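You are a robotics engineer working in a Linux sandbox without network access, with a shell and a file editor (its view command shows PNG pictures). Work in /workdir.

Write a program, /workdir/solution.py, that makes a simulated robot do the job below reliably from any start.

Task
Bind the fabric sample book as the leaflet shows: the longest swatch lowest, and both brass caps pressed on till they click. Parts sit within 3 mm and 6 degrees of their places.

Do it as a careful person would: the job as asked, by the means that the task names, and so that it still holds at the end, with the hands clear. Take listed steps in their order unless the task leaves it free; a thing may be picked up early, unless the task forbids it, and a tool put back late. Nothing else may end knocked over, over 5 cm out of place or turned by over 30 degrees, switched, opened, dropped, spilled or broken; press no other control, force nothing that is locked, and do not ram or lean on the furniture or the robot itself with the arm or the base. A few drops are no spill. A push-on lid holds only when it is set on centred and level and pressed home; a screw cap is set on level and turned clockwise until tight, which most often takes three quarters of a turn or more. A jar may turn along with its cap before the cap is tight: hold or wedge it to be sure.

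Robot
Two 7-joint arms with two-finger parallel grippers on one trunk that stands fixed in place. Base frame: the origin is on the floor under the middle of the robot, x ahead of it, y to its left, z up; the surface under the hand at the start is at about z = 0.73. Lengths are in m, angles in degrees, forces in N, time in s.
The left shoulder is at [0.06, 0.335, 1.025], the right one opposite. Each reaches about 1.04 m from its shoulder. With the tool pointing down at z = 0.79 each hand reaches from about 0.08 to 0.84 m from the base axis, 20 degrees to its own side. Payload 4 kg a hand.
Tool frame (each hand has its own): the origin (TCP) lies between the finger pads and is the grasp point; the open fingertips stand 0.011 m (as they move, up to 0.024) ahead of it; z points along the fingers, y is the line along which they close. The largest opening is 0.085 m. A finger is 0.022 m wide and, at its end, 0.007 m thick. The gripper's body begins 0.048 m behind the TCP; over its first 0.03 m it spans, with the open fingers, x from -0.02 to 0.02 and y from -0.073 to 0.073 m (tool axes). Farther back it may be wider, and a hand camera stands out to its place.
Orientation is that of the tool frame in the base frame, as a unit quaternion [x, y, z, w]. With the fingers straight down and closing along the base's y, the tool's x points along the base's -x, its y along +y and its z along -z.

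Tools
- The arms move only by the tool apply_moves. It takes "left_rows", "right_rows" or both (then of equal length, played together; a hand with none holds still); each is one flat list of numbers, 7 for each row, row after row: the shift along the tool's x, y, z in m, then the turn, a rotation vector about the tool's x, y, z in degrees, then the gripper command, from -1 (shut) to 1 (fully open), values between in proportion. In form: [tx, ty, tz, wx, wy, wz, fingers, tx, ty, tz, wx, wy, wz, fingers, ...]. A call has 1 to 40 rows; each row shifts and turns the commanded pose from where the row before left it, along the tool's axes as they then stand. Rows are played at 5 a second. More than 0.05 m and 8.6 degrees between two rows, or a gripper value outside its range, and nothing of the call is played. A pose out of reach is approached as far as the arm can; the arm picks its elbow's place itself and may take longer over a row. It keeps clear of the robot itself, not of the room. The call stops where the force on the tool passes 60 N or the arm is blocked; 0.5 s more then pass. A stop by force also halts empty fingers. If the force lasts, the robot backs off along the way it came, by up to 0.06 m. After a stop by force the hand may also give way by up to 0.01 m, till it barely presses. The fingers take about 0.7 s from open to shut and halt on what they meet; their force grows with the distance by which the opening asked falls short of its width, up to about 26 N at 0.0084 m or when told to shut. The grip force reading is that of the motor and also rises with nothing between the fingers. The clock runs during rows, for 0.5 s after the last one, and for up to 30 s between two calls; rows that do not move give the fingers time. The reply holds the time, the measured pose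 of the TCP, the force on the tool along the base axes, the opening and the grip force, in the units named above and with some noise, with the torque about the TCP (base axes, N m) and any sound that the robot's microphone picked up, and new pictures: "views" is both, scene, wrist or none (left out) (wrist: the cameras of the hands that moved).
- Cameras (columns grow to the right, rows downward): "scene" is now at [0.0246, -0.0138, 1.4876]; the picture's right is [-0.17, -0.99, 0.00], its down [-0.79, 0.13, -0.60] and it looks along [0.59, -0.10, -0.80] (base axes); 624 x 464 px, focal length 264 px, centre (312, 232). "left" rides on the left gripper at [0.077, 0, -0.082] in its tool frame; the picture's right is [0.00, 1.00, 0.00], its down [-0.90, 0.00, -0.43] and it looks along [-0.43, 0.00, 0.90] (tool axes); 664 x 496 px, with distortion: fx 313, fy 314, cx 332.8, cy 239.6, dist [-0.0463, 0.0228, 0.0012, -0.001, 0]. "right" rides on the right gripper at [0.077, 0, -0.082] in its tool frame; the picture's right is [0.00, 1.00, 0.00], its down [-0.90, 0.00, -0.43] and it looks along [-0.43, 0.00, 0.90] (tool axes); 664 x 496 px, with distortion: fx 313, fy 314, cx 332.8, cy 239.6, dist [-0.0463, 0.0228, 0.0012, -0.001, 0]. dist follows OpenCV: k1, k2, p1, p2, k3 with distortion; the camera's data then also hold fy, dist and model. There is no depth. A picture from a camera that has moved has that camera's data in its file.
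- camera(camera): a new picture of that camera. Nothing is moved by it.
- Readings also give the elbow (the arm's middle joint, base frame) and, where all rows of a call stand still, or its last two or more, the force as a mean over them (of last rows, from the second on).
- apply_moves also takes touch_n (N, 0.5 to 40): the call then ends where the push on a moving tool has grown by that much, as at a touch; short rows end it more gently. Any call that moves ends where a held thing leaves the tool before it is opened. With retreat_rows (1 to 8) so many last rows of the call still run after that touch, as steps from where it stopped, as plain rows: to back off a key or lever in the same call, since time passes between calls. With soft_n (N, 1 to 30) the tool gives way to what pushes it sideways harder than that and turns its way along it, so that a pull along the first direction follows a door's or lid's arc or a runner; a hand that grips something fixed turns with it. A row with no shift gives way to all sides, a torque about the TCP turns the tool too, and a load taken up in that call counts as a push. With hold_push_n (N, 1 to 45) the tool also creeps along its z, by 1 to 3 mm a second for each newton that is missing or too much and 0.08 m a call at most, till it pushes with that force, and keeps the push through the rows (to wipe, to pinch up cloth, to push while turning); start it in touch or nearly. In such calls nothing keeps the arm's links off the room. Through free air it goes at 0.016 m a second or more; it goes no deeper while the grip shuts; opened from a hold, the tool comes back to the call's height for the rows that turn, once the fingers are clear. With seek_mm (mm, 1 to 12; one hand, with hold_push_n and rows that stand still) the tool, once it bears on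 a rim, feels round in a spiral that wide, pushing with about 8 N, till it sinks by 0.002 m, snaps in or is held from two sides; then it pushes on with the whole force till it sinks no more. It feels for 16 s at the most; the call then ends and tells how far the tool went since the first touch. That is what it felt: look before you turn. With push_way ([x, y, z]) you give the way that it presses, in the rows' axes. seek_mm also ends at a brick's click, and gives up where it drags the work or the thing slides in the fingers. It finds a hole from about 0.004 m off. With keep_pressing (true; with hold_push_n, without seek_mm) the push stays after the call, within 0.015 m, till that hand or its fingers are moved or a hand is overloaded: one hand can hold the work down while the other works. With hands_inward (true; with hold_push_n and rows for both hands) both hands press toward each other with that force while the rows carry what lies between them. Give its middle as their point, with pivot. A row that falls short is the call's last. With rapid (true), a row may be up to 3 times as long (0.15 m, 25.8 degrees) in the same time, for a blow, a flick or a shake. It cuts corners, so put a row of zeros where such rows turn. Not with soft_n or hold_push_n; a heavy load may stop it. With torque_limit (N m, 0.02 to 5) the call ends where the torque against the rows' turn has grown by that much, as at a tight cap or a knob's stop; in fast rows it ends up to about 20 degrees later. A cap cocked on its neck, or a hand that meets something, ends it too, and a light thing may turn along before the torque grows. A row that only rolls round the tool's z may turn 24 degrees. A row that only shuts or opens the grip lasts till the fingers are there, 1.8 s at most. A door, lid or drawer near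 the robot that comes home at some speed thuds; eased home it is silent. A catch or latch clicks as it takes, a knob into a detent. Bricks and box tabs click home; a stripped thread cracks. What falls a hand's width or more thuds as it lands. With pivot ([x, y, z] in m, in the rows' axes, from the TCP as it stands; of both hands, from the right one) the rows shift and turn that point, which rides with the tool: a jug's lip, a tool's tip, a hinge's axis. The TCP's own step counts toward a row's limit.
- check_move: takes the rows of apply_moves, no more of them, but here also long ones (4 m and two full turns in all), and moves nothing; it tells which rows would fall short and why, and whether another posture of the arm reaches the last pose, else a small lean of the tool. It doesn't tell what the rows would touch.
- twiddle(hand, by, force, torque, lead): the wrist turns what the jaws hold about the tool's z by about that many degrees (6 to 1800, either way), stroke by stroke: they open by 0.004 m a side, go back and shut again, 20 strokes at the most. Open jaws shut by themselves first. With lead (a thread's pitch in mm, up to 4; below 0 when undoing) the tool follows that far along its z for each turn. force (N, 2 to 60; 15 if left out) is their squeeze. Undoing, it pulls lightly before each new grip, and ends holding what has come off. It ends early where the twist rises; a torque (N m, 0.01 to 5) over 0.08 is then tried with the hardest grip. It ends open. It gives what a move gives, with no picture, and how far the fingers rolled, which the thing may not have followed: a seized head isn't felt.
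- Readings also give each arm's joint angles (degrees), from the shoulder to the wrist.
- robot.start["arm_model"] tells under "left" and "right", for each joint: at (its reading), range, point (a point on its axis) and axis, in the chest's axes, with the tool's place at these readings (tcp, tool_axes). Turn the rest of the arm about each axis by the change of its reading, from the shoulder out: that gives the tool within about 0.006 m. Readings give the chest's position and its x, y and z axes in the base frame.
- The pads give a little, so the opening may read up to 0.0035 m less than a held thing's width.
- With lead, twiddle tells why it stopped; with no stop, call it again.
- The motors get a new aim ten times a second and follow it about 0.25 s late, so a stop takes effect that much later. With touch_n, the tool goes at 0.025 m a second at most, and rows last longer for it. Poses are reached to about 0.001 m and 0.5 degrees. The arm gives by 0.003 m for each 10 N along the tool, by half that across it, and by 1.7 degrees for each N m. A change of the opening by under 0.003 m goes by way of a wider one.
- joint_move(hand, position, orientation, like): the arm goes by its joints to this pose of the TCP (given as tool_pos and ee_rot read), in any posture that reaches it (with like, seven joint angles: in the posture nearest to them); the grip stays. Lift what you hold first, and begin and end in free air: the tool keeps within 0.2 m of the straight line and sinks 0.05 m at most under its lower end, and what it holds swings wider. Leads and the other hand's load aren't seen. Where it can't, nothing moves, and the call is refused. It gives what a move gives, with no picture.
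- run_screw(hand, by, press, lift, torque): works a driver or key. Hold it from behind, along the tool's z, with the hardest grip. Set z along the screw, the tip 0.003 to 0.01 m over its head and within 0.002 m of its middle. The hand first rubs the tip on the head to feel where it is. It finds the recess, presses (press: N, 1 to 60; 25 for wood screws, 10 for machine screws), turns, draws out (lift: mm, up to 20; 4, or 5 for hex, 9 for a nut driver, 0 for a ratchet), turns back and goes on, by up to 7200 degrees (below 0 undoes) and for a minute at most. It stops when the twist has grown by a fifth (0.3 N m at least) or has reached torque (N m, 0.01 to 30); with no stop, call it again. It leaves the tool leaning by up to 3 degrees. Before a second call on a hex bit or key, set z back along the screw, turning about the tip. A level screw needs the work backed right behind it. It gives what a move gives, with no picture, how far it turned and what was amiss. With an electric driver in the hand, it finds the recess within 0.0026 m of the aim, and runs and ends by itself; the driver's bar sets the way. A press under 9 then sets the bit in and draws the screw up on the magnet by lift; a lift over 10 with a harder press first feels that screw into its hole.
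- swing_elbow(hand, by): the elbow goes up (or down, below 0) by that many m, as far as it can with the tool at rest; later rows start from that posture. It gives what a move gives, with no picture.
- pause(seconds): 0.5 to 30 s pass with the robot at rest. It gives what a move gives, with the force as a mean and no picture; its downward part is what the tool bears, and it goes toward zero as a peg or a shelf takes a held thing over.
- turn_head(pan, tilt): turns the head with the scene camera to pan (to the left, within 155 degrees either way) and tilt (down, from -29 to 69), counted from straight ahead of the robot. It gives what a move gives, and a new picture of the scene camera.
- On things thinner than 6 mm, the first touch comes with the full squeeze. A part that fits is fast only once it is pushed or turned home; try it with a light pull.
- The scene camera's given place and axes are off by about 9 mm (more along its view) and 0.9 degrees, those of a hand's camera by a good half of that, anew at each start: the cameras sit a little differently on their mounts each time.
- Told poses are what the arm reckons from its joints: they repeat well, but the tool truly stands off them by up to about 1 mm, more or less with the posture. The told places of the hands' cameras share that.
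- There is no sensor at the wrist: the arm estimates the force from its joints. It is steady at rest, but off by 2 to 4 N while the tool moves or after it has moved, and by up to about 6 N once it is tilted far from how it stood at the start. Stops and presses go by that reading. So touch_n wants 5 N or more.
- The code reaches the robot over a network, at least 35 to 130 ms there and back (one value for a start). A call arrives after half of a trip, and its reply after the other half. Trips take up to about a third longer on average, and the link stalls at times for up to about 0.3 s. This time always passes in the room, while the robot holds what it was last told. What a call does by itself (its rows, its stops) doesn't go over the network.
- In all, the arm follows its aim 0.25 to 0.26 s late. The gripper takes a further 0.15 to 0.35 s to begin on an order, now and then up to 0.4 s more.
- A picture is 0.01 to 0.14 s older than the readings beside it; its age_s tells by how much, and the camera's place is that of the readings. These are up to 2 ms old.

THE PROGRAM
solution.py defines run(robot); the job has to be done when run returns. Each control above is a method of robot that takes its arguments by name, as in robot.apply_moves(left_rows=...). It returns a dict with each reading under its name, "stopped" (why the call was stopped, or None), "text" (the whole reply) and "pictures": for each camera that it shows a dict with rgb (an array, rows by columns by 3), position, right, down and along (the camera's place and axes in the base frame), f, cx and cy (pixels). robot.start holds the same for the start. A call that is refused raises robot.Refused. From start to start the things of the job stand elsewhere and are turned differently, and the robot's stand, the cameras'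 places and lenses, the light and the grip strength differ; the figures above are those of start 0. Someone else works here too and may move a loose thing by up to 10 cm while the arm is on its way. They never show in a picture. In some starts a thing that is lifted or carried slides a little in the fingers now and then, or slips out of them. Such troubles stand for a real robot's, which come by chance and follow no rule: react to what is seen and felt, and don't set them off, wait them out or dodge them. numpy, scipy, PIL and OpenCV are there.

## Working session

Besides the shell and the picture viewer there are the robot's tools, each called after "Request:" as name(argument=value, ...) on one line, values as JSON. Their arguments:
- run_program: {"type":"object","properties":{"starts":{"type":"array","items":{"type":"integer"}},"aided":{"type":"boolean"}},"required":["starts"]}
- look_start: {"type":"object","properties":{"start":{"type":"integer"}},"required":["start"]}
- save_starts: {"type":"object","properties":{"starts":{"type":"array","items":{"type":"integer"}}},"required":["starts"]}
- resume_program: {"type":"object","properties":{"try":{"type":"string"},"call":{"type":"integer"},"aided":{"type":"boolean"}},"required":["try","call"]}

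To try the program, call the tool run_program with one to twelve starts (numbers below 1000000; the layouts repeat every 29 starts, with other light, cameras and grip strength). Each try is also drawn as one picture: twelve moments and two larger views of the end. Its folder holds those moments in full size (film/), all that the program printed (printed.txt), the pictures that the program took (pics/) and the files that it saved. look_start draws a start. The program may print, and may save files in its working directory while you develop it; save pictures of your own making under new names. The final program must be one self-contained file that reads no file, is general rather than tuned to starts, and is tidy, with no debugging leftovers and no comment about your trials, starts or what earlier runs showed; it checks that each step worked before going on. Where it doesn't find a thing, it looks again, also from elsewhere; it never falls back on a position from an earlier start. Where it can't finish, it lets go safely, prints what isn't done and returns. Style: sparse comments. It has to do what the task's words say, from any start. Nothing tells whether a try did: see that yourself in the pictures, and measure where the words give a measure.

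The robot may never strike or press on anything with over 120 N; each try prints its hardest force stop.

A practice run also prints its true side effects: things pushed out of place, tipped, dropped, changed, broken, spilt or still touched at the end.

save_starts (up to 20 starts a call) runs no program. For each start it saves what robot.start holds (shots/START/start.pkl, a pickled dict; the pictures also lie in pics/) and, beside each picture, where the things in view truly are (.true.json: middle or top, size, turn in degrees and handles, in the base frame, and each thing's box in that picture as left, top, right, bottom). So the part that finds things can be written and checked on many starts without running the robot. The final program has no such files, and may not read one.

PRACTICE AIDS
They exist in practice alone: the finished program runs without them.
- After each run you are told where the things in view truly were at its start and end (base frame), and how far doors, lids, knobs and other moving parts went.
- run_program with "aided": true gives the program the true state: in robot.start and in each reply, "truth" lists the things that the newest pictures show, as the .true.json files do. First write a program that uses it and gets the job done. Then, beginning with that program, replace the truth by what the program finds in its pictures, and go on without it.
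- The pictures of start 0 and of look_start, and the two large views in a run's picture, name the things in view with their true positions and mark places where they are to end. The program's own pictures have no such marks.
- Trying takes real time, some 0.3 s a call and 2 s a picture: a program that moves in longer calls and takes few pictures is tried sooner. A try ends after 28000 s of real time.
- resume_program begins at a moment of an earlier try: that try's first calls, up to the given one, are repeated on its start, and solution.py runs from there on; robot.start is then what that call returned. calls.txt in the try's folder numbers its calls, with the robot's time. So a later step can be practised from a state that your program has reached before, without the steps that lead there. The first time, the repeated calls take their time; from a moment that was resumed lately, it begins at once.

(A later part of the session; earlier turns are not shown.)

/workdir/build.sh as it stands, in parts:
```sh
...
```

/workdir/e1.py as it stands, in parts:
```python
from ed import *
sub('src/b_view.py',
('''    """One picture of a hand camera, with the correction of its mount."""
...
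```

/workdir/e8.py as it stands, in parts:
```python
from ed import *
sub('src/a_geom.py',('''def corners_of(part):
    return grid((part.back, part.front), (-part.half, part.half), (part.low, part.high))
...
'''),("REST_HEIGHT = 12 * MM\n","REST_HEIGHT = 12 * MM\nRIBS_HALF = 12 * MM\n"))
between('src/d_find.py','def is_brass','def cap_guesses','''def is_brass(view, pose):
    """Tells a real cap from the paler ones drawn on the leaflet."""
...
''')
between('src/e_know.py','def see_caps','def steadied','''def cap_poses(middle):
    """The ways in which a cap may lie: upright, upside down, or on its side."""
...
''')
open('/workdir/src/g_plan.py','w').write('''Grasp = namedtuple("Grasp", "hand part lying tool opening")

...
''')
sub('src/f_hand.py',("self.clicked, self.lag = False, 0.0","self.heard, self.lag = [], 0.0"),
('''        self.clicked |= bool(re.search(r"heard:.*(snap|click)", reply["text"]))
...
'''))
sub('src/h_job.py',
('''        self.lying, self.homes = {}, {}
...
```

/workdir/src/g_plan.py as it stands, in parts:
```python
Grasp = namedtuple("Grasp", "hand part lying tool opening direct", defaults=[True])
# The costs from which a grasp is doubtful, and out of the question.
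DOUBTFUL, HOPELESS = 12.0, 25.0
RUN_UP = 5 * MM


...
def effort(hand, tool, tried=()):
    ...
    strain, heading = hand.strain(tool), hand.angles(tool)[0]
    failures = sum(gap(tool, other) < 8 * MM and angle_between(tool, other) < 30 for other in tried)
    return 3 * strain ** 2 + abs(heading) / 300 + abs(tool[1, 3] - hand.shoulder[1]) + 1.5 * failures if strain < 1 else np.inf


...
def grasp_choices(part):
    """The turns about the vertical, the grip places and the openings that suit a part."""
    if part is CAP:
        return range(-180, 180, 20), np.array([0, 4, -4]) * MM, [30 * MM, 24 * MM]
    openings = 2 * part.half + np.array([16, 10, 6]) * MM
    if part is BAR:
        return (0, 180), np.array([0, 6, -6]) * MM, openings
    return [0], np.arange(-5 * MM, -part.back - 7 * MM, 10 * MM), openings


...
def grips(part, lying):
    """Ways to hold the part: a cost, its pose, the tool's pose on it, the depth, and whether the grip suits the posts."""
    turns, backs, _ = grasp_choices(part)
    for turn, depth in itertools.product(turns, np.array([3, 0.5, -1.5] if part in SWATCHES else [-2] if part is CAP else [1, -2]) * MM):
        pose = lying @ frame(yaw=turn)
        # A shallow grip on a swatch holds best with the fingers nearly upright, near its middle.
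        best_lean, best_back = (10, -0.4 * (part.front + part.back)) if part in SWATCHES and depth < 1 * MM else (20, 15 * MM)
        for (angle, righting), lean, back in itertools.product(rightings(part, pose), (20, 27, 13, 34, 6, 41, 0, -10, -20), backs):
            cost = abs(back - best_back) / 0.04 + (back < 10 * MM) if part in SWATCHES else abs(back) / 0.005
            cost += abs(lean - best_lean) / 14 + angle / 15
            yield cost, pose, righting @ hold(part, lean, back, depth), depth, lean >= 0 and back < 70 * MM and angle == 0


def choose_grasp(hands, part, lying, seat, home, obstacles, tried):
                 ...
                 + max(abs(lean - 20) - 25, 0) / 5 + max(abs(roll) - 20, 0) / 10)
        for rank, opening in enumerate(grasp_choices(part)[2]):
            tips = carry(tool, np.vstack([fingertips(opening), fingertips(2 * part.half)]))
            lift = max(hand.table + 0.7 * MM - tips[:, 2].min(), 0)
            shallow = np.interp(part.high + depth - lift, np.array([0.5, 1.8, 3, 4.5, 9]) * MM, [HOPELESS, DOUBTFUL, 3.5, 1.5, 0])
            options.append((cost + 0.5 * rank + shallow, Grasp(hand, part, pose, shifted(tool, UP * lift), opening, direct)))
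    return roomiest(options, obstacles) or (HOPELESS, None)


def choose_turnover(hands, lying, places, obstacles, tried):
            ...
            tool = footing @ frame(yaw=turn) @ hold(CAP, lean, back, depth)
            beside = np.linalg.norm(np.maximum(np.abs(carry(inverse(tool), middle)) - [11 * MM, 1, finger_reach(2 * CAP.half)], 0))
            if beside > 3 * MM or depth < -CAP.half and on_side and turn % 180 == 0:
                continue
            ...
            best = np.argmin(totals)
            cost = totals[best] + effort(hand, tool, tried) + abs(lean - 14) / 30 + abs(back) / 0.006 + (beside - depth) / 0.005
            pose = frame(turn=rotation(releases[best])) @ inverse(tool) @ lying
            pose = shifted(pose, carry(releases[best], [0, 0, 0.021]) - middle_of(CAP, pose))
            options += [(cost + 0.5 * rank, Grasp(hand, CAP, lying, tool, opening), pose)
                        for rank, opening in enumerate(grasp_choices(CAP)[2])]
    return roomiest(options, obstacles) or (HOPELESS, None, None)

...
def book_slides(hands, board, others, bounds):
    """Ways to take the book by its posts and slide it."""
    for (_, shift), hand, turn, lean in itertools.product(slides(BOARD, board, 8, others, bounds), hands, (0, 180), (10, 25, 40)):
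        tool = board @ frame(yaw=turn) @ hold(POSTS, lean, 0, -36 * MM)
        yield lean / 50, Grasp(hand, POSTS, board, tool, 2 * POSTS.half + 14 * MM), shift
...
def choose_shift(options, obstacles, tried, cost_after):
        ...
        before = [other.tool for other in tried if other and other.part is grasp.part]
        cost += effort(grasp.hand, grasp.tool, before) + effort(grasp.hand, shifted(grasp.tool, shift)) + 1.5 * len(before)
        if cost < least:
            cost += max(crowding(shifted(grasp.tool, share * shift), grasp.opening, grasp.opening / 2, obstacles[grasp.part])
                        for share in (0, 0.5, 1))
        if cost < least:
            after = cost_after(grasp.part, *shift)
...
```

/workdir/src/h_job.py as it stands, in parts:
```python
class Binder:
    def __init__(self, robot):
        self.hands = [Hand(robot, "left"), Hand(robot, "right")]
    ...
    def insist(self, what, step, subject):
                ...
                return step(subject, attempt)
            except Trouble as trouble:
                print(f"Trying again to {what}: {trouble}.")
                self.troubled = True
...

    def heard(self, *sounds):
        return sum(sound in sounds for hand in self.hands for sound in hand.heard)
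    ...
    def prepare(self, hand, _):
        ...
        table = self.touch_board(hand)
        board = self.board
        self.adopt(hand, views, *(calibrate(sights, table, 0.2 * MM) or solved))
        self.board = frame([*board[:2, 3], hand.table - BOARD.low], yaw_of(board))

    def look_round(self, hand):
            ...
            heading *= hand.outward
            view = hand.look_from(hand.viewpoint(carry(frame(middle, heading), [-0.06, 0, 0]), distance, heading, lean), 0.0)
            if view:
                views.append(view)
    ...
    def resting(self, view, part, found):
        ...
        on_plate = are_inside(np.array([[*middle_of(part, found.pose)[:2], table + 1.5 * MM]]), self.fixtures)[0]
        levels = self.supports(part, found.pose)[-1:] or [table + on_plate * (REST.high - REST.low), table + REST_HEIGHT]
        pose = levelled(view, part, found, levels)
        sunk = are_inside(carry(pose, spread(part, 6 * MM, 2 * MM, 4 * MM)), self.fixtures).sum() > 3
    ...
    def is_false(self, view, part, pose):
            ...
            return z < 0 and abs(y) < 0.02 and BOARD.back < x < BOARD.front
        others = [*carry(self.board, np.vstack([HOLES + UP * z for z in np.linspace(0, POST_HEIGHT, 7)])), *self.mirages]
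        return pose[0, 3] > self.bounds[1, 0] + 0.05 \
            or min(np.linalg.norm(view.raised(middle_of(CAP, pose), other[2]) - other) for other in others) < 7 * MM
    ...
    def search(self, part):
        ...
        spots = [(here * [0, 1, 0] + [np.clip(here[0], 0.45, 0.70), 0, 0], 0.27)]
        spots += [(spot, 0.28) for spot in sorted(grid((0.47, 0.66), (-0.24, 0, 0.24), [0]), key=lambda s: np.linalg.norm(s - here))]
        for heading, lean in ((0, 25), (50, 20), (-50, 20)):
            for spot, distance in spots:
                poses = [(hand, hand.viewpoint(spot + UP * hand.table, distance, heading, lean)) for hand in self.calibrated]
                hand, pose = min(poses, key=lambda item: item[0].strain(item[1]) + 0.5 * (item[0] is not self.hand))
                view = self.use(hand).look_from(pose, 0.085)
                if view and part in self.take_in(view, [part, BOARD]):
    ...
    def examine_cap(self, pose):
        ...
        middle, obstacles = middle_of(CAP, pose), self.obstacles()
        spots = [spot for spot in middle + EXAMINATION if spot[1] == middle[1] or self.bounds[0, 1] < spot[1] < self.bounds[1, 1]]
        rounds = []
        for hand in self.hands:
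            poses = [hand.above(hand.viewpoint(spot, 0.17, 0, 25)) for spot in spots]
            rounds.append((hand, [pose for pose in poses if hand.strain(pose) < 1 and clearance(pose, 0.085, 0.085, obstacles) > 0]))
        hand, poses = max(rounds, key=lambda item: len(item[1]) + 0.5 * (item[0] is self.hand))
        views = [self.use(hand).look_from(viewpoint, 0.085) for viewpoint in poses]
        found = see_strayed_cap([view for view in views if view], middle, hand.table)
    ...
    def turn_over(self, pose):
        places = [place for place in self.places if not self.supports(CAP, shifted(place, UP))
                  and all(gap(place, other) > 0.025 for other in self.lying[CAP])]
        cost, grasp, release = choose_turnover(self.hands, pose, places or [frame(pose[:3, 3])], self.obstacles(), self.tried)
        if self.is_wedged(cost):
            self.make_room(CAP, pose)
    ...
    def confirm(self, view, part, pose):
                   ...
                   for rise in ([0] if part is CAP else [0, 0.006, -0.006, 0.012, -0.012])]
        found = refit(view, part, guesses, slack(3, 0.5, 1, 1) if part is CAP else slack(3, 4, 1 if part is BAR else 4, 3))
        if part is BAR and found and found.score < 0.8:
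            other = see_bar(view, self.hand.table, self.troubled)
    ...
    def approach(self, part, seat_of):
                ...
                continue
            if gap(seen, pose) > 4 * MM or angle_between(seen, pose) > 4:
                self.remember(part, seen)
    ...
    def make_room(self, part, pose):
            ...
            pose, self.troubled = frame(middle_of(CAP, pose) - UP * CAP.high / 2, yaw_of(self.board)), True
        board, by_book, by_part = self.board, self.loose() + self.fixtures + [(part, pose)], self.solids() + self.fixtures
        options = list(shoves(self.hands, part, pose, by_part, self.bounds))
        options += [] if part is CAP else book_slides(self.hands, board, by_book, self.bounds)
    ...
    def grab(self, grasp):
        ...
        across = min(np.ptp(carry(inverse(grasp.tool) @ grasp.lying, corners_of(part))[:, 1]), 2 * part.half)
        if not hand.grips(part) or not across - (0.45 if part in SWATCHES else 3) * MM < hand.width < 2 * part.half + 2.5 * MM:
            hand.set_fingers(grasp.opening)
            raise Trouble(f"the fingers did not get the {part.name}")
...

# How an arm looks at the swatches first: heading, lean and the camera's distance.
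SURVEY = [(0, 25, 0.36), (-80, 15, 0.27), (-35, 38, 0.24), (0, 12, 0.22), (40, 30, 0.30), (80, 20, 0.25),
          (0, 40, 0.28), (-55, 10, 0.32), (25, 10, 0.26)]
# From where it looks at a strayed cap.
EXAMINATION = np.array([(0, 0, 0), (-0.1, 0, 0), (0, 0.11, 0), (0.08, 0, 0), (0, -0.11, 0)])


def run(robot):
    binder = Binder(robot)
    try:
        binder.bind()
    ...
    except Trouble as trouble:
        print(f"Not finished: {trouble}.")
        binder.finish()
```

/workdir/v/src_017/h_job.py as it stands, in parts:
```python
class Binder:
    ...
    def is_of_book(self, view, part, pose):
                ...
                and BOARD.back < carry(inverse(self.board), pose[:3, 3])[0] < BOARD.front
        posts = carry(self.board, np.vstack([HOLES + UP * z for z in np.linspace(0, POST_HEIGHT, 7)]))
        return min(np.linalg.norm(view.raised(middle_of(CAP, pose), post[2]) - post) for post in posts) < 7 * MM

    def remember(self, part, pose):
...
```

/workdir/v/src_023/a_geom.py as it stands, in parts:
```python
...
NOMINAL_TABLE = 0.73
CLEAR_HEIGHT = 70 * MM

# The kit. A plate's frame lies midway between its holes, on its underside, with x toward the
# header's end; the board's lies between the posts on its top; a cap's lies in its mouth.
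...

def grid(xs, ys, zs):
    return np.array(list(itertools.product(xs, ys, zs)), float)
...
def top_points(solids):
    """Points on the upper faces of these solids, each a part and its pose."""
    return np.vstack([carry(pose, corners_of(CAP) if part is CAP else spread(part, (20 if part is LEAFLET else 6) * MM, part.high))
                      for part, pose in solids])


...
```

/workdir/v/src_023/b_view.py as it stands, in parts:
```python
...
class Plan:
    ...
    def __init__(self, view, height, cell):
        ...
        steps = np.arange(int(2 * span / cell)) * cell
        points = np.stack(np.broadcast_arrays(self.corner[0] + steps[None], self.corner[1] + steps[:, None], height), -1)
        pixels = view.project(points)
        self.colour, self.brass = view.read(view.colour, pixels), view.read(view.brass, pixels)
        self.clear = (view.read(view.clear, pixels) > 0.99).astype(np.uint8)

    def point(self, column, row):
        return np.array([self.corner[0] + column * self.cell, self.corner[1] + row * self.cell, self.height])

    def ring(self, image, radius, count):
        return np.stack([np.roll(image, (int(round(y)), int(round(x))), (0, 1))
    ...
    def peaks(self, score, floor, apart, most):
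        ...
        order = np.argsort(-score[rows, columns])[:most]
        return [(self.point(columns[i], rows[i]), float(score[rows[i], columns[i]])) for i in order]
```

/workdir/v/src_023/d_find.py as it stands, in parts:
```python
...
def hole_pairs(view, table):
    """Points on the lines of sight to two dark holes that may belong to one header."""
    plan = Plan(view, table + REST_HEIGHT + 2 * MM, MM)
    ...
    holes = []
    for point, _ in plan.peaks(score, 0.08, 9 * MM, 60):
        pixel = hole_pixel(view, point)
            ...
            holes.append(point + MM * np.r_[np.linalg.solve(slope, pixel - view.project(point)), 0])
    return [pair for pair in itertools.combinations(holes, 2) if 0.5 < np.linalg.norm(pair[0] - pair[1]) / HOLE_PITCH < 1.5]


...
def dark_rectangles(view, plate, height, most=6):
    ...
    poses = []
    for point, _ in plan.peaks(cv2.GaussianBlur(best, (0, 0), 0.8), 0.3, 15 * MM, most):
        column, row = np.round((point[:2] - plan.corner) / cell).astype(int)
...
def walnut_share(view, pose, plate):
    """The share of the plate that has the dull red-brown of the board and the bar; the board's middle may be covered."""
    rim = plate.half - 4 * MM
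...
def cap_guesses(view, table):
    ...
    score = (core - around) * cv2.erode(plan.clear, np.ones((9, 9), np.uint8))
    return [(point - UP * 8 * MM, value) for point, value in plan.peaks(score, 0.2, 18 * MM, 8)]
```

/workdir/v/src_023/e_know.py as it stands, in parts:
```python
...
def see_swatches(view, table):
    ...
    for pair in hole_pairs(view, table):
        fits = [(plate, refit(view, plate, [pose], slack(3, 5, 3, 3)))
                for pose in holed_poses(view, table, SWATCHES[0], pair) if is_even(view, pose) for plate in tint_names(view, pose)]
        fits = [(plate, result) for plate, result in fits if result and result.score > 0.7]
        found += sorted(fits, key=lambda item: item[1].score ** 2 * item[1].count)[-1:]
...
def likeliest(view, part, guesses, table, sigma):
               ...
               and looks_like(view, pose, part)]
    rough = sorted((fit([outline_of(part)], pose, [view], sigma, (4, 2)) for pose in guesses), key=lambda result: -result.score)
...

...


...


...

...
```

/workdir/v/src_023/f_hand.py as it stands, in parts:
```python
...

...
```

```bash
cd /workdir && python t26.py > v/t26_before.txt & cd /workdir && sleep 3 && cp -r src v/src_025 && python - <<'E'
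from ed import *
sub('src/a_geom.py',
('''    return np.vstack([carry(pose, corners_of(CAP) if part is CAP else spread(part, (20 if part is LEAFLET else 6) * MM, part.high))
                      for part, pose in solids])
''','''    def top(part):
        return corners_of(CAP) if part is CAP else spread(part, (20 if part is LEAFLET else 6) * MM, part.high)

    return np.vstack([carry(pose, top(part)) for part, pose in solids])
'''),
('''CLEAR_HEIGHT = 70 * MM
''','''CLEAR_HEIGHT = 70 * MM
WIDE_OPEN = 85 * MM
'''))
sub('src/b_view.py',
('''        points = np.stack(np.broadcast_arrays(self.corner[0] + steps[None], self.corner[1] + steps[:, None], height), -1)
        pixels = view.project(points)
''','''        xs, ys = self.corner[0] + steps[None], self.corner[1] + steps[:, None]
        pixels = view.project(np.stack(np.broadcast_arrays(xs, ys, height), -1))
'''))
sub('src/d_find.py',
('''    return [pair for pair in itertools.combinations(holes, 2) if 0.5 < np.linalg.norm(pair[0] - pair[1]) / HOLE_PITCH < 1.5]
''','''    return [(one, other) for one, other in itertools.combinations(holes, 2)
            if 0.5 < np.linalg.norm(one - other) / HOLE_PITCH < 1.5]
'''),
('''"""The share of the plate that has the dull red-brown of the board and the bar; the board's middle may be covered."""''',
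 '''"""The share of the plate that has the red-brown of the board and the bar; the board's middle may be covered."""'''),
('''"""Points on the lines of sight to two dark holes that may belong to one header."""''','''"""Points on the lines of sight to two dark holes that may belong to one plate."""'''))
sub('src/e_know.py',
('''        fits = [(plate, refit(view, plate, [pose], slack(3, 5, 3, 3)))
                for pose in holed_poses(view, table, SWATCHES[0], pair) if is_even(view, pose) for plate in tint_names(view, pose)]
''','''        poses = [pose for pose in holed_poses(view, table, SWATCHES[0], pair) if is_even(view, pose)]
        fits = [(plate, refit(view, plate, [pose], slack(3, 5, 3, 3)))
                for pose in poses for plate in tint_names(view, pose)]
'''),
('''    rough = sorted((fit([outline_of(part)], pose, [view], sigma, (4, 2)) for pose in guesses), key=lambda result: -result.score)
''','''    rough = [fit([outline_of(part)], pose, [view], sigma, (4, 2)) for pose in guesses]
    rough.sort(key=lambda result: -result.score)
'''),
('''    guesses = [pose for pair in hole_pairs(view, table) for slant in slants for pose in holed_poses(view, table, plate, pair, *slant)]
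''','''    guesses = [pose for pair in hole_pairs(view, table) for slant in slants
               for pose in holed_poses(view, table, plate, pair, *slant)]
'''),
('''    return slanted if not found or slanted and tilt_of(slanted.pose) > 15 and slanted.score > found.score + 0.06 else found
''','''    if found and slanted:
        return slanted if tilt_of(slanted.pose) > 15 and slanted.score > found.score + 0.06 else found
    return found or slanted
'''),
('''    return [frame(middle, turn=Rotation.from_euler("ZY", turn, degrees=True)) @ frame(-UP * CAP.high / 2) for turn in turns]
''','''    return [frame(middle, turn=turn) @ frame(-UP * CAP.high / 2)
            for turn in Rotation.from_euler("ZY", turns, degrees=True)]
'''),
('''        points = [view.raised(point + UP * 8 * MM, near[2]) for point, _ in cap_guesses(view, table) if is_brass(view, frame(point))]
        points = sorted((point for point in points if np.linalg.norm(point - near) < 0.03), key=lambda p: np.linalg.norm(p - near))
        lines += [(view.eye, point) for point in points[:1]]
''','''        points = [view.raised(point + UP * 8 * MM, near[2]) for point in cap_guesses(view, table)]
        points.sort(key=lambda point: np.linalg.norm(point - near))
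        lines += [(view.eye, point) for point in points[:1] if np.linalg.norm(point - near) < 0.03]
'''),
('''    for point, _ in cap_guesses(view, table):
        if is_brass(view, frame(point)):
            found = refit(view, CAP, [frame(point)], slack(3, 0.5, 1, 1))
            if any_way and not (found and found.score > 0.9):
                found = likeliest(view, CAP, cap_poses(middle_of(CAP, frame(point))), table, slack(3, 8, 3, 10))
            if found and found.score > 0.77 and found.count > 20 and is_brass(view, found.pose):
                caps.append(found)
''','''    for point in cap_guesses(view, table):
        found = refit(view, CAP, [frame(point)], slack(3, 0.5, 1, 1))
        if any_way and not (found and found.score > 0.9):
            found = likeliest(view, CAP, cap_poses(middle_of(CAP, frame(point))), table, slack(3, 8, 3, 10))
        if found and found.score > 0.77 and found.count > 20 and is_brass(view, found.pose):
            caps.append(found)
'''),
('def see_caps(view, table, any_way=False):','def see_caps(view, table, any_way):'),
('''        mates = {part: inverse(pose) @ place for part, place in left.items() if abs((inverse(pose) @ place)[1, 3]) < 1.5 * ROW_PITCH}
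''','''        places = {part: inverse(pose) @ place for part, place in left.items()}
        mates = {part: place for part, place in places.items() if abs(place[1, 3]) < 1.5 * ROW_PITCH}
'''))
sub('src/d_find.py',
('''    return [(point - UP * 8 * MM, value) for point, value in plan.peaks(score, 0.2, 18 * MM, 8)]
''','''    points = [point - UP * 8 * MM for point in plan.peaks(score, 0.2, 18 * MM, 8)]
    return [point for point in points if is_brass(view, frame(point))]
'''),
('for point, _ in plan.peaks(score, 0.08, 9 * MM, 60):','for point in plan.peaks(score, 0.08, 9 * MM, 60):'),
('for point, _ in plan.peaks(cv2.GaussianBlur(best','for point in plan.peaks(cv2.GaussianBlur(best'))
sub('src/b_view.py',
('''        return [(self.point(columns[i], rows[i]), float(score[rows[i], columns[i]])) for i in order]
''','''        return [np.r_[self.corner + self.cell * np.array([columns[i], rows[i]]), self.height] for i in order]
'''),
('''    def point(self, column, row):
        return np.array([self.corner[0] + column * self.cell, self.corner[1] + row * self.cell, self.height])

''',''))
sub('src/f_hand.py',
('''        return all(float(way) < 5 * MM and float(turn) < 4 for way, turn in re.findall(r"short by ([\\d.]+) m and ([\\d.]+) deg", text))
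''','''        shortfalls = re.findall(r"short by ([\\d.]+) m and ([\\d.]+) deg", text)
        return all(float(way) < 5 * MM and float(turn) < 4 for way, turn in shortfalls)
'''),
('''        return View(reply["pictures"][self.side], self.pose, self.width + (5 * MM if self.load else 0), self.mount, self.white)
''','''        width = self.width + (5 * MM if self.load else 0)
        return View(reply["pictures"][self.side], self.pose, width, self.mount, self.white)
'''),
('''        same = [index for index, place in enumerate(places) if gap(place, pose) < 0.03 and angle_between(place, pose) < 20]
''','''        same = [index for index, place in enumerate(places) if is_near(place, pose, 0.03, 20)]
'''),
('self.opening / 0.085 - 1','self.opening / WIDE_OPEN - 1'),
('''if not stopped and gap(self.pose, goal) < within and angle_between(self.pose, goal) < within / MM:''','''if not stopped and is_near(self.pose, goal, within, within / MM):'''),
('''if gap(self.pose, goal) > 5 * MM or angle_between(self.pose, goal) > 4:''','''if not is_near(self.pose, goal, 5 * MM, 4):'''),
('''if gap(self.pose, self.home()) > 0.02 or angle_between(self.pose, self.home()) > 10:''','''if not is_near(self.pose, self.home(), 0.02, 10):'''))
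sub('src/a_geom.py',('''def grid(xs, ys, zs):''','''def is_near(one, other, distance, angle):
    return gap(one, other) < distance and angle_between(one, other) < angle


def grid(xs, ys, zs):'''))
sub('src/g_plan.py',
('''    failures = sum(gap(tool, other) < 8 * MM and angle_between(tool, other) < 30 for other in tried)
    return 3 * strain ** 2 + abs(heading) / 300 + abs(tool[1, 3] - hand.shoulder[1]) + 1.5 * failures if strain < 1 else np.inf
''','''    if strain >= 1:
        return np.inf
    failures = sum(is_near(tool, other, 8 * MM, 30) for other in tried)
    return 3 * strain ** 2 + abs(heading) / 300 + abs(tool[1, 3] - hand.shoulder[1]) + 1.5 * failures
'''),
('''    """Ways to hold the part: a cost, its pose, the tool's pose on it, the depth, and whether the grip suits the posts."""
    turns, backs, _ = grasp_choices(part)
    for turn, depth in itertools.product(turns, np.array([3, 0.5, -1.5] if part in SWATCHES else [-2] if part is CAP else [1, -2]) * MM):
        pose = lying @ frame(yaw=turn)
        # A shallow grip on a swatch holds best with the fingers nearly upright, near its middle.
        best_lean, best_back = (10, -0.4 * (part.front + part.back)) if part in SWATCHES and depth < 1 * MM else (20, 15 * MM)
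        for (angle, righting), lean, back in itertools.product(rightings(part, pose), (20, 27, 13, 34, 6, 41, 0, -10, -20), backs):
            cost = abs(back - best_back) / 0.04 + (back < 10 * MM) if part in SWATCHES else abs(back) / 0.005
            cost += abs(lean - best_lean) / 14 + angle / 15
            yield cost, pose, righting @ hold(part, lean, back, depth), depth, lean >= 0 and back < 70 * MM and angle == 0
''','''    """Ways to hold the part: a cost, its pose, the tool's pose on it, the depth, and whether that suits the posts."""
    choices = grasp_choices(part)
    for turn, depth in itertools.product(choices.turns, choices.depths):
        pose = lying @ frame(yaw=turn)
        # A shallow grip on a swatch holds best with the fingers nearly upright, near its middle.
        shallow = part in SWATCHES and depth < 1 * MM
        best_lean, best_back = (10, -0.4 * (part.front + part.back)) if shallow else (20, 15 * MM)
        for (angle, righting), lean, back in itertools.product(rightings(part, pose), LEANS, choices.backs):
            cost = abs(back - best_back) / 0.04 + (back < 10 * MM) if part in SWATCHES else abs(back) / 0.005
            cost += abs(lean - best_lean) / 14 + angle / 15
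            handy = lean >= 0 and back < 70 * MM and angle == 0
            yield cost, pose, righting @ hold(part, lean, back, depth), depth, handy
'''),
('''    """The turns about the vertical, the grip places and the openings that suit a part."""
    if part is CAP:
        return range(-180, 180, 20), np.array([0, 4, -4]) * MM, [30 * MM, 24 * MM]
    openings = 2 * part.half + np.array([16, 10, 6]) * MM
    if part is BAR:
        return (0, 180), np.array([0, 6, -6]) * MM, openings
    return [0], np.arange(-5 * MM, -part.back - 7 * MM, 10 * MM), openings
''','''    if part is CAP:
        return Choices(range(-180, 180, 20), np.array([0, 4, -4]) * MM, [-2 * MM], [30 * MM, 24 * MM])
    openings = 2 * part.half + np.array([16, 10, 6]) * MM
    if part is BAR:
        return Choices((0, 180), np.array([0, 6, -6]) * MM, [1 * MM, -2 * MM], openings)
    return Choices([0], np.arange(-5 * MM, -part.back - 7 * MM, 10 * MM), np.array([3, 0.5, -1.5]) * MM, openings)
'''),
('''RUN_UP = 5 * MM
''','''LEANS = (20, 27, 13, 34, 6, 41, 0, -10, -20)
RUN_UP = 5 * MM
'''),
('''# The costs from which''','''Choices = namedtuple("Choices", "turns backs depths openings")
# The costs from which'''),
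('enumerate(grasp_choices(part)[2])','enumerate(grasp_choices(part).openings)'),
('enumerate(grasp_choices(CAP)[2])','enumerate(grasp_choices(CAP).openings)'),
('''            shallow = np.interp(part.high + depth - lift, np.array([0.5, 1.8, 3, 4.5, 9]) * MM, [HOPELESS, DOUBTFUL, 3.5, 1.5, 0])
            options.append((cost + 0.5 * rank + shallow, Grasp(hand, part, pose, shifted(tool, UP * lift), opening, direct)))
''','''            overlap = (part.high + depth - lift) / MM
            extra = 0.5 * rank + np.interp(overlap, [0.5, 1.8, 3, 4.5, 9], [HOPELESS, DOUBTFUL, 3.5, 1.5, 0])
            options.append((cost + extra, Grasp(hand, part, pose, shifted(tool, UP * lift), opening, direct)))
'''),
('''            beside = np.linalg.norm(np.maximum(np.abs(carry(inverse(tool), middle)) - [11 * MM, 1, finger_reach(2 * CAP.half)], 0))
''','''            x, _, z = carry(inverse(tool), middle)
            beside = np.hypot(max(abs(x) - 11 * MM, 0), max(z - finger_reach(2 * CAP.half), 0))
'''),
('''            cost = totals[best] + effort(hand, tool, tried) + abs(lean - 14) / 30 + abs(back) / 0.006 + (beside - depth) / 0.005
''','''            cost = (totals[best] + effort(hand, tool, tried)
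                    + abs(lean - 14) / 30 + abs(back) / 0.006 + (beside - depth) / 0.005)
'''),
('''    for (_, shift), hand, turn, lean in itertools.product(slides(BOARD, board, 8, others, bounds), hands, (0, 180), (10, 25, 40)):
''','''    shifts = [shift for _, shift in slides(BOARD, board, 8, others, bounds)]
    for shift, hand, turn, lean in itertools.product(shifts, hands, (0, 180), (10, 25, 40)):
'''),
('''        cost += effort(grasp.hand, grasp.tool, before) + effort(grasp.hand, shifted(grasp.tool, shift)) + 1.5 * len(before)
        if cost < least:
            cost += max(crowding(shifted(grasp.tool, share * shift), grasp.opening, grasp.opening / 2, obstacles[grasp.part])
                        for share in (0, 0.5, 1))
''','''        way = [shifted(grasp.tool, share * shift) for share in (0, 0.5, 1)]
        cost += effort(grasp.hand, way[0], before) + effort(grasp.hand, way[-1]) + 1.5 * len(before)
        if cost < least:
            cost += max(crowding(tool, grasp.opening, grasp.opening / 2, obstacles[grasp.part]) for tool in way)
'''))
sub('src/h_job.py',
('''            view = hand.look_from(hand.viewpoint(carry(frame(middle, heading), [-0.06, 0, 0]), distance, heading, lean), 0.0)
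''','''            target = carry(frame(middle, heading), [-0.06, 0, 0])
            view = hand.look_from(hand.viewpoint(target, distance, heading, lean), 0.0)
'''),
('''        levels = self.supports(part, found.pose)[-1:] or [table + on_plate * (REST.high - REST.low), table + REST_HEIGHT]
''','''        floor = table + on_plate * (REST.high - REST.low)
        levels = self.supports(part, found.pose)[-1:] or [floor, table + REST_HEIGHT]
'''),
('''        others = [*carry(self.board, np.vstack([HOLES + UP * z for z in np.linspace(0, POST_HEIGHT, 7)])), *self.mirages]
''','''        posts = carry(self.board, np.vstack([HOLES + UP * z for z in np.linspace(0, POST_HEIGHT, 7)]))
        others = [*posts, *self.mirages]
'''),
('''        spots += [(spot, 0.28) for spot in sorted(grid((0.47, 0.66), (-0.24, 0, 0.24), [0]), key=lambda s: np.linalg.norm(s - here))]
''','''        spots += [(spot, 0.28) for spot in sorted(BENCH, key=lambda spot: np.linalg.norm(spot - here))]
'''),
('''                poses = [(hand, hand.viewpoint(spot + UP * hand.table, distance, heading, lean)) for hand in self.calibrated]
''','''                poses = [(hand, hand.viewpoint(spot + UP * hand.table, distance, heading, lean))
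                         for hand in self.calibrated]
'''),
('look_from(pose, 0.085)','look_from(pose, WIDE_OPEN)'),
('look_from(viewpoint, 0.085)','look_from(viewpoint, WIDE_OPEN)'),
('''        spots = [spot for spot in middle + EXAMINATION if spot[1] == middle[1] or self.bounds[0, 1] < spot[1] < self.bounds[1, 1]]
''','''        spots = [spot for spot in middle + EXAMINATION
                 if spot[1] == middle[1] or self.bounds[0, 1] < spot[1] < self.bounds[1, 1]]
'''),
('''            rounds.append((hand, [pose for pose in poses if hand.strain(pose) < 1 and clearance(pose, 0.085, 0.085, obstacles) > 0]))
''','''            rounds.append((hand, [pose for pose in poses
                                  if hand.strain(pose) < 1 and clearance(pose, WIDE_OPEN, WIDE_OPEN, obstacles) > 0]))
'''),
('''                  and all(gap(place, other) > 0.025 for other in self.lying[CAP])]
        cost, grasp, release = choose_turnover(self.hands, pose, places or [frame(pose[:3, 3])], self.obstacles(), self.tried)
''','''                  and all(gap(place, other) > 0.025 for other in self.lying[CAP])] or [frame(pose[:3, 3])]
        cost, grasp, release = choose_turnover(self.hands, pose, places, self.obstacles(), self.tried)
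'''),
('''        found = refit(view, part, guesses, slack(3, 0.5, 1, 1) if part is CAP else slack(3, 4, 1 if part is BAR else 4, 3))
''','''        sigma = slack(3, 0.5, 1, 1) if part is CAP else slack(3, 4, 1 if part is BAR else 4, 3)
        found = refit(view, part, guesses, sigma)
'''),
('''        board, by_book, by_part = self.board, self.loose() + self.fixtures + [(part, pose)], self.solids() + self.fixtures
''','''        board = self.board
        by_book, by_part = self.loose() + self.fixtures + [(part, pose)], self.solids() + self.fixtures
'''),
('''        if not hand.grips(part) or not across - (0.45 if part in SWATCHES else 3) * MM < hand.width < 2 * part.half + 2.5 * MM:
''','''        least, most = across - (0.45 if part in SWATCHES else 3) * MM, 2 * part.half + 2.5 * MM
        if not (hand.grips(part) and least < hand.width < most):
'''),
('''            if gap(seen, pose) > 4 * MM or angle_between(seen, pose) > 4:''','''            if not is_near(seen, pose, 4 * MM, 4):'''),
('''            except Trouble as trouble:
                print(f"Trying again''','''            except (Trouble, ValueError) as trouble:
                print(f"Trying again'''),
('''# How an arm looks at the swatches first: heading, lean and the camera's distance.
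SURVEY = [(0, 25, 0.36), (-80, 15, 0.27), (-35, 38, 0.24), (0, 12, 0.22), (40, 30, 0.30), (80, 20, 0.25),
          (0, 40, 0.28), (-55, 10, 0.32), (25, 10, 0.26)]
# From where it looks at a strayed cap.
EXAMINATION = np.array([(0, 0, 0), (-0.1, 0, 0), (0, 0.11, 0), (0.08, 0, 0), (0, -0.11, 0)])


''',''),
('''class Binder:
''','''# How an arm looks at the swatches first: heading, lean and the camera's distance.
SURVEY = [(0, 25, 0.36), (-80, 15, 0.27), (-35, 38, 0.24), (0, 12, 0.22), (40, 30, 0.30), (80, 20, 0.25),
          (0, 40, 0.28), (-55, 10, 0.32), (25, 10, 0.26)]
# Where it looks in a search, and from where around a strayed cap.
BENCH = grid((0.47, 0.66), (-0.24, 0, 0.24), [0])
EXAMINATION = np.array([(0, 0, 0), (-0.1, 0, 0), (0, 0.11, 0), (0.08, 0, 0), (0, -0.11, 0)])


class Binder:
'''),
('''        print(f"Not finished: {trouble}.")
        binder.finish()''','''        binder.finish()
        print(f"Not finished: {trouble}. Not on the posts: {', '.join(binder.missing()) or 'nothing'}.")'''),
('''    def heard(self, *sounds):''','''    def missing(self):
        return [part.name for part in LAYERS[len(self.stack):] + [CAP] * (len(HOLES) - len(self.capped))]

    def heard(self, *sounds):'''))
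E
wait; awk 'length($0)>120 {print FILENAME":"FNR":"$0}' src/*.py; python t26.py > v/t26_after.txt; diff <(sed 's/ [0-9]*s$//' v/t26_before.txt) <(sed 's/ [0-9]*s$//' v/t26_after.txt) && echo same plans
cat > lint.py <<'E'
import ast,re,collections
s=open('/workdir/solution.py').read(); t=ast.parse(s)
names=collections.Counter([n.id for n in ast.walk(t) if isinstance(n,ast.Name) and isinstance(n.ctx,ast.Load)]+[n.attr for n in ast.walk(t) if isinstance(n,ast.Attribute) and isinstance(n.ctx,ast.Load)])
import builtins
defined=set(dir(builtins))
for n in ast.walk(t):
    if isinstance(n,(ast.FunctionDef,ast.ClassDef)):
        defined.add(n.name)
        if not names[n.name] and n.name not in('run','__init__'): print('unused def',n.name)
    if isinstance(n,ast.alias):
        k=(n.asname or n.name); defined.add(k)
        if not names[k]: print('unused import',k)
    if isinstance(n,ast.Name) and isinstance(n.ctx,ast.Store):
        defined.add(n.id)
        if not names[n.id] and n.id!='_': print('unused var',n.id,n.lineno)
    if isinstance(n,ast.Attribute) and isinstance(n.ctx,ast.Store) and not names[n.attr]: print('unused attr',n.attr)
    if isinstance(n,ast.arg): defined.add(n.arg)
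    if isinstance(n,ast.ExceptHandler) and n.name: defined.add(n.name)
    if isinstance(n,ast.FunctionDef):
        loads={m.id for m in ast.walk(n) if isinstance(m,ast.Name) and isinstance(m.ctx,ast.Load)}
        for m in ast.walk(n):
            k=m.id if isinstance(m,ast.Name) and isinstance(m.ctx,ast.Store) else m.arg if isinstance(m,ast.arg) else None
            if k and k not in loads and k not in('_','self'): print('unused local',n.name,k)
for n in ast.walk(t):
    if isinstance(n,ast.Name) and n.id not in defined: print('UNDEFINED',n.id,n.lineno)
E
./build.sh final; python lint.py
```

```text
same plans
1825 solution.py
```

```bash
cd /workdir && python - <<'E'
from off import *
vs=[loadv('024_start3',n) for n in range(85,90)]
print([v.d['who'] for v in vs])
P=S.see_strayed_cap(vs,np.array([0.612,-0.012,0.737]),vs[0].d['table']); print(dd(P),S.middle_of(S.CAP,P))
for n in (2,5,8,68): 
    v=loadv('024_start3',n); print([np.round(c.pose[:3,3],3) for c in S.see_caps(v,v.d['table'],n>50)])
E
./build.sh final; cp solution.py v/solution_026.py; rm -rf v/src_026; cp -r src v/src_026
```

```text
['examine_cap', 'examine_cap', 'examine_cap', 'examine_cap', 'examine_cap']
[604.7 -17.1 737.2] [-107.4  -88.9  -39.7] [ 0.61016413 -0.01354544  0.73734897]
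[]
[array([0.913, 0.034, 0.73 ])]
[]
[array([0.585, 0.036, 0.779]), array([ 0.444, -0.   ,  0.729]), array([0.516, 0.036, 0.729])]
1825 solution.py
```

Request:
run_program(starts=[1105,2106,3107,4108,5109,6110])

```text
start 1105: the program ran to its end; ended at 353 s after 306 calls; force stops 0; side effects: none; picture: runs/026_start1105/film.png
truly, at the start (base frame, m): sample book back board middle [0.659, 0.052, 0.76], turned -91.0 degrees; blue twill swatch middle [0.685, -0.049, 0.744], turned -87.0 degrees; yellow tweed swatch middle [0.689, 0.222, 0.744], turned -87.0 degrees; green velvet swatch middle [0.547, -0.132, 0.744], turned -87.0 degrees; pink linen swatch middle [0.536, 0.138, 0.744], turned -87.0 degrees; grey wool swatch middle [0.524, 0.214, 0.744], turned -87.0 degrees; red canvas swatch middle [0.687, -0.125, 0.744], turned -87.0 degrees; teal corduroy swatch middle [0.523, -0.058, 0.744], turned -87.0 degrees; sample book clamp bar middle [0.652, 0.144, 0.746], turned -87.0 degrees; brass post cap middle [0.439, 0.003, 0.736], turned -156.0 degrees; brass post cap middle [0.521, 0.039, 0.736], turned -38.0 degrees; ribbed card rest middle [0.621, 0.18, 0.736], turned -87.0 degrees; ribbed card rest middle [0.625, -0.09, 0.736], turned -87.0 degrees; black screw foot middle [0.665, -0.385, 0.841], turned -90.0 degrees; brass leg ferrule middle [0.665, -0.385, 0.826], turned -90.0 degrees; white leg bead middle [0.665, -0.385, 0.815], turned -90.0 degrees
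truly, at the end (base frame, m): sample book back board middle [0.666, 0.053, 0.76], turned -91.0 degrees; blue twill swatch middle [0.669, 0.051, 0.744], turned -90.0 degrees; yellow tweed swatch middle [0.677, 0.051, 0.749], turned -90.0 degrees; green velvet swatch middle [0.686, 0.051, 0.753], turned -90.0 degrees; pink linen swatch middle [0.694, 0.051, 0.758], turned -90.0 degrees; grey wool swatch middle [0.703, 0.051, 0.762], turned -90.0 degrees; red canvas swatch middle [0.711, 0.052, 0.767], turned -91.0 degrees; teal corduroy swatch middle [0.719, 0.051, 0.771], turned -92.0 degrees; sample book clamp bar middle [0.735, 0.051, 0.777], turned -92.0 degrees; brass post cap middle [0.736, 0.066, 0.789], turned -153.0 degrees; brass post cap middle [0.736, 0.036, 0.789], turned -40.0 degrees; black screw foot middle [0.665, -0.385, 0.841], turned -90.0 degrees; ribbed card rest middle [0.621, 0.18, 0.736], turned -87.0 degrees; ribbed card rest middle [0.625, -0.09, 0.736], turned -87.0 degrees; grey leg baluster middle [0.665, -0.385, 0.796], turned -90.0 degrees; sample book leaflet middle [0.892, 0.052, 0.863], turned -90.0 degrees
The book is bound.

start 2106: the program ran to its end; ended at 366 s after 318 calls; force stops 0; side effects: none; picture: runs/026_start2106/film.png
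truly, at the start (base frame, m): sample book back board middle [0.682, 0.112, 0.76], turned -87.0 degrees; blue twill swatch middle [0.735, 0.013, 0.744], turned -93.0 degrees; yellow tweed swatch middle [0.745, 0.282, 0.744], turned -91.0 degrees; green velvet swatch middle [0.589, -0.054, 0.744], turned -93.0 degrees; pink linen swatch middle [0.587, 0.209, 0.744], turned -91.0 degrees; grey wool swatch middle [0.58, 0.285, 0.744], turned -91.0 degrees; red canvas swatch middle [0.729, -0.062, 0.744], turned -93.0 degrees; teal corduroy swatch middle [0.574, 0.023, 0.744], turned -93.0 degrees; sample book clamp bar middle [0.704, 0.207, 0.746], turned -91.0 degrees; brass post cap middle [0.565, -0.121, 0.736], turned -28.0 degrees; brass post cap middle [0.483, 0.129, 0.736], turned -67.0 degrees; ribbed card rest middle [0.675, 0.245, 0.736], turned -91.0 degrees; ribbed card rest middle [0.671, -0.021, 0.736], turned -93.0 degrees; black screw foot middle [0.715, -0.335, 0.841], turned -90.0 degrees; white leg bead middle [0.715, -0.335, 0.815], turned -90.0 degrees
truly, at the end (base frame, m): sample book back board middle [0.688, 0.115, 0.76], turned -88.0 degrees; blue twill swatch middle [0.691, 0.115, 0.744], turned -88.0 degrees; yellow tweed swatch middle [0.7, 0.115, 0.749], turned -88.0 degrees; green velvet swatch middle [0.708, 0.115, 0.753], turned -88.0 degrees; pink linen swatch middle [0.716, 0.115, 0.758], turned -88.0 degrees; grey wool swatch middle [0.725, 0.116, 0.762], turned -88.0 degrees; red canvas swatch middle [0.734, 0.116, 0.767], turned -88.0 degrees; teal corduroy swatch middle [0.742, 0.117, 0.771], turned -88.0 degrees; sample book clamp bar middle [0.758, 0.117, 0.777], turned -88.0 degrees; brass post cap middle [0.758, 0.132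, 0.789], turned -29.0 degrees; brass post cap middle [0.759, 0.102, 0.789], turned -66.0 degrees; ribbed card rest middle [0.675, 0.245, 0.736], turned -91.0 degrees; ribbed card rest middle [0.671, -0.021, 0.736], turned -93.0 degrees; black screw foot middle [0.715, -0.335, 0.841], turned -90.0 degrees; sample book leaflet middle [0.942, 0.102, 0.863], turned -90.0 degrees; white leg bead middle [0.715, -0.335, 0.815], turned -90.0 degrees
The book is bound.

start 3107: the program ran to its end; ended at 652 s after 625 calls; force stops 0; side effects: none; picture: runs/026_start3107/film.png
truly, at the start (base frame, m): sample book back board middle [0.642, 0.002, 0.76], turned -90.0 degrees; blue twill swatch middle [0.683, -0.075, 0.744], turned -90.0 degrees; yellow tweed swatch middle [0.654, 0.173, 0.744], turned -86.0 degrees; green velvet swatch middle [0.54, -0.15, 0.744], turned -90.0 degrees; pink linen swatch middle [0.503, 0.085, 0.744], turned -86.0 degrees; grey wool swatch middle [0.489, 0.16, 0.744], turned -86.0 degrees; red canvas swatch middle [0.68, -0.151, 0.744], turned -90.0 degrees; teal corduroy swatch middle [0.521, -0.074, 0.744], turned -90.0 degrees; sample book clamp bar middle [0.62, 0.094, 0.746], turned -86.0 degrees; brass post cap middle [0.59, -0.253, 0.736], turned 13.0 degrees; brass post cap middle [0.654, -0.254, 0.736], turned -112.0 degrees; ribbed card rest middle [0.621, -0.113, 0.736], turned -90.0 degrees; black screw foot middle [0.665, -0.435, 0.841], turned -90.0 degrees; brass leg ferrule middle [0.665, -0.435, 0.826], turned -90.0 degrees; new beech bobbin middle [0.725, -0.305, 0.742], turned -90.0 degrees; white leg bead middle [0.665, -0.435, 0.815], turned -90.0 degrees
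truly, at the end (base frame, m): sample book back board middle [0.644, 0.002, 0.76], turned -89.0 degrees; blue twill swatch middle [0.647, 0.001, 0.744], turned -88.0 degrees; yellow tweed swatch middle [0.656, 0.002, 0.749], turned -88.0 degrees; green velvet swatch middle [0.664, 0.002, 0.753], turned -88.0 degrees; pink linen swatch middle [0.672, 0.002, 0.758], turned -88.0 degrees; grey wool swatch middle [0.681, 0.002, 0.762], turned -88.0 degrees; red canvas swatch middle [0.69, 0.002, 0.767], turned -88.0 degrees; teal corduroy swatch middle [0.698, 0.003, 0.771], turned -88.0 degrees; sample book clamp bar middle [0.714, 0.003, 0.777], turned -88.0 degrees; brass post cap middle [0.714, 0.019, 0.789], turned 13.0 degrees; brass post cap middle [0.715, -0.011, 0.789], turned -35.0 degrees; ribbed card rest middle [0.621, -0.113, 0.736], turned -90.0 degrees; ribbed card rest middle [0.587, 0.13, 0.736], turned -86.0 degrees; sample book leaflet middle [0.892, 0.002, 0.863], turned -90.0 degrees; new beech bobbin middle [0.725, -0.305, 0.742], turned -90.0 degrees
Trying again to press a cap on till it clicks: the fingers did not get the post cap.
Trying again to press a cap on till it clicks: the post cap slipped out of the fingers.
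Trying again to press a cap on till it clicks: the cap is not on its post.
Trying again to press a cap on till it clicks: the fingers did not get the post cap.
The book is bound.

start 4108: the program ran to its end; ended at 433 s after 355 calls; force stops 0; side effects: none; picture: runs/026_start4108/film.png
truly, at the start (base frame, m): sample book back board middle [0.741, 0.054, 0.76], turned -91.0 degrees; blue twill swatch middle [0.732, -0.036, 0.744], turned -90.0 degrees; yellow tweed swatch middle [0.741, 0.233, 0.744], turned -90.0 degrees; green velvet swatch middle [0.59, -0.112, 0.744], turned -90.0 degrees; pink linen swatch middle [0.584, 0.157, 0.744], turned -90.0 degrees; grey wool swatch middle [0.576, 0.233, 0.744], turned -90.0 degrees; red canvas swatch middle [0.73, -0.112, 0.744], turned -90.0 degrees; teal corduroy swatch middle [0.57, -0.036, 0.744], turned -90.0 degrees; sample book clamp bar middle [0.701, 0.157, 0.746], turned -90.0 degrees; brass post cap middle [0.618, -0.198, 0.736], turned -105.0 degrees; brass post cap middle [0.56, -0.184, 0.736], turned -126.0 degrees; ribbed card rest middle [0.67, -0.074, 0.736], turned -90.0 degrees; ribbed card rest middle [0.671, 0.195, 0.736], turned -90.0 degrees; black screw foot middle [0.715, -0.385, 0.841], turned -90.0 degrees; brass leg ferrule middle [0.715, -0.385, 0.826], turned -90.0 degrees; white leg bead middle [0.715, -0.385, 0.815], turned -90.0 degrees
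truly, at the end (base frame, m): sample book back board middle [0.747, 0.058, 0.76], turned -93.0 degrees; blue twill swatch middle [0.75, 0.06, 0.744], turned -94.0 degrees; yellow tweed swatch middle [0.759, 0.059, 0.749], turned -94.0 degrees; green velvet swatch middle [0.767, 0.059, 0.753], turned -94.0 degrees; pink linen swatch middle [0.776, 0.058, 0.758], turned -94.0 degrees; grey wool swatch middle [0.784, 0.057, 0.762], turned -94.0 degrees; red canvas swatch middle [0.793, 0.057, 0.767], turned -94.0 degrees; teal corduroy swatch middle [0.801, 0.056, 0.771], turned -94.0 degrees; sample book clamp bar middle [0.817, 0.055, 0.777], turned -92.0 degrees; brass post cap middle [0.817, 0.04, 0.789], turned -109.0 degrees; brass post cap middle [0.818, 0.07, 0.789], turned -127.0 degrees; sample book leaflet middle [0.942, 0.052, 0.863], turned -90.0 degrees; ribbed card rest middle [0.67, -0.074, 0.736], turned -90.0 degrees; ribbed card rest middle [0.671, 0.195, 0.736], turned -90.0 degrees; black screw foot middle [0.715, -0.385, 0.841], turned -90.0 degrees; grey leg baluster middle [0.715, -0.385, 0.796], turned -90.0 degrees
Trying again to put the blue swatch on the posts: the blue swatch slipped out of the fingers.
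The book is bound.

start 5109: the program ran to its end; ended at 403 s after 347 calls; force stops 0; side effects: none; picture: runs/026_start5109/film.png
truly, at the start (base frame, m): sample book back board middle [0.649, -0.046, 0.76], turned -85.0 degrees; blue twill swatch middle [0.687, -0.181, 0.744], turned -91.0 degrees; yellow tweed swatch middle [0.693, 0.136, 0.744], turned -89.0 degrees; green velvet swatch middle [0.544, -0.255, 0.744], turned -91.0 degrees; pink linen swatch middle [0.537, 0.058, 0.744], turned -89.0 degrees; grey wool swatch middle [0.528, 0.134, 0.744], turned -89.0 degrees; red canvas swatch middle [0.684, -0.257, 0.744], turned -91.0 degrees; teal corduroy swatch middle [0.525, -0.179, 0.744], turned -91.0 degrees; sample book clamp bar middle [0.654, 0.059, 0.746], turned -89.0 degrees; brass post cap middle [0.522, -0.083, 0.736], turned -164.0 degrees; brass post cap middle [0.521, -0.012, 0.736], turned -102.0 degrees; black screw foot middle [0.665, -0.485, 0.841], turned -90.0 degrees; brass leg ferrule middle [0.665, -0.485, 0.826], turned -90.0 degrees; ribbed card rest middle [0.624, -0.219, 0.736], turned -91.0 degrees; white leg bead middle [0.665, -0.485, 0.815], turned -90.0 degrees; grey leg baluster middle [0.665, -0.485, 0.796], turned -90.0 degrees
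truly, at the end (base frame, m): sample book back board middle [0.654, -0.045, 0.76], turned -84.0 degrees; blue twill swatch middle [0.657, -0.045, 0.744], turned -84.0 degrees; yellow tweed swatch middle [0.665, -0.044, 0.749], turned -84.0 degrees; green velvet swatch middle [0.673, -0.043, 0.753], turned -84.0 degrees; pink linen swatch middle [0.682, -0.042, 0.758], turned -84.0 degrees; grey wool swatch middle [0.69, -0.042, 0.762], turned -84.0 degrees; red canvas swatch middle [0.698, -0.041, 0.767], turned -84.0 degrees; teal corduroy swatch middle [0.707, -0.04, 0.771], turned -84.0 degrees; sample book clamp bar middle [0.723, -0.038, 0.777], turned -84.0 degrees; brass post cap middle [0.725, -0.052, 0.789], turned -159.0 degrees; brass post cap middle [0.722, -0.023, 0.789], turned -95.0 degrees; ribbed card rest middle [0.623, 0.097, 0.736], turned -89.0 degrees; sample book leaflet middle [0.891, -0.048, 0.863], turned -89.0 degrees; ribbed card rest middle [0.624, -0.219, 0.736], turned -91.0 degrees; new beech bobbin middle [0.725, -0.355, 0.742], turned -90.0 degrees
The clamp bar missed the post; lining it up again.
The book is bound.

start 6110: the program ran to its end; ended at 370 s after 315 calls; force stops 0; side effects: none; picture: runs/026_start6110/film.png
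truly, at the start (base frame, m): sample book back board middle [0.635, 0.001, 0.76], turned -90.0 degrees; blue twill swatch middle [0.67, -0.088, 0.744], turned -90.0 degrees; yellow tweed swatch middle [0.69, 0.166, 0.744], turned -90.0 degrees; green velvet swatch middle [0.529, -0.165, 0.744], turned -90.0 degrees; pink linen swatch middle [0.533, 0.09, 0.744], turned -90.0 degrees; grey wool swatch middle [0.525, 0.166, 0.744], turned -90.0 degrees; red canvas swatch middle [0.669, -0.164, 0.744], turned -90.0 degrees; teal corduroy swatch middle [0.508, -0.089, 0.744], turned -90.0 degrees; sample book clamp bar middle [0.65, 0.09, 0.746], turned -90.0 degrees; brass post cap middle [0.762, -0.239, 0.736], turned 127.0 degrees; brass post cap middle [0.636, 0.219, 0.736], turned -128.0 degrees; ribbed card rest middle [0.608, -0.126, 0.736], turned -90.0 degrees; ribbed card rest middle [0.62, 0.128, 0.736], turned -90.0 degrees; black screw foot middle [0.665, -0.435, 0.841], turned -90.0 degrees; brass leg ferrule middle [0.665, -0.435, 0.826], turned -90.0 degrees; white leg bead middle [0.665, -0.435, 0.815], turned -90.0 degrees
truly, at the end (base frame, m): sample book back board middle [0.639, -0.001, 0.76], turned -90.0 degrees; blue twill swatch middle [0.642, 0.0, 0.744], turned -90.0 degrees; yellow tweed swatch middle [0.65, -0.001, 0.749], turned -90.0 degrees; green velvet swatch middle [0.659, -0.001, 0.753], turned -90.0 degrees; pink linen swatch middle [0.667, -0.001, 0.758], turned -90.0 degrees; grey wool swatch middle [0.676, -0.001, 0.762], turned -90.0 degrees; red canvas swatch middle [0.684, -0.001, 0.767], turned -90.0 degrees; teal corduroy swatch middle [0.693, -0.001, 0.771], turned -90.0 degrees; sample book clamp bar middle [0.709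, -0.002, 0.777], turned -90.0 degrees; brass post cap middle [0.709, 0.014, 0.789], turned 128.0 degrees; brass post cap middle [0.709, -0.016, 0.789], turned -130.0 degrees; black screw foot middle [0.665, -0.435, 0.841], turned -90.0 degrees; white leg bead middle [0.665, -0.435, 0.815], turned -90.0 degrees; ribbed card rest middle [0.62, 0.128, 0.736], turned -90.0 degrees; ribbed card rest middle [0.608, -0.126, 0.736], turned -90.0 degrees; grey leg baluster middle [0.665, -0.435, 0.796], turned -90.0 degrees
The book is bound.
```

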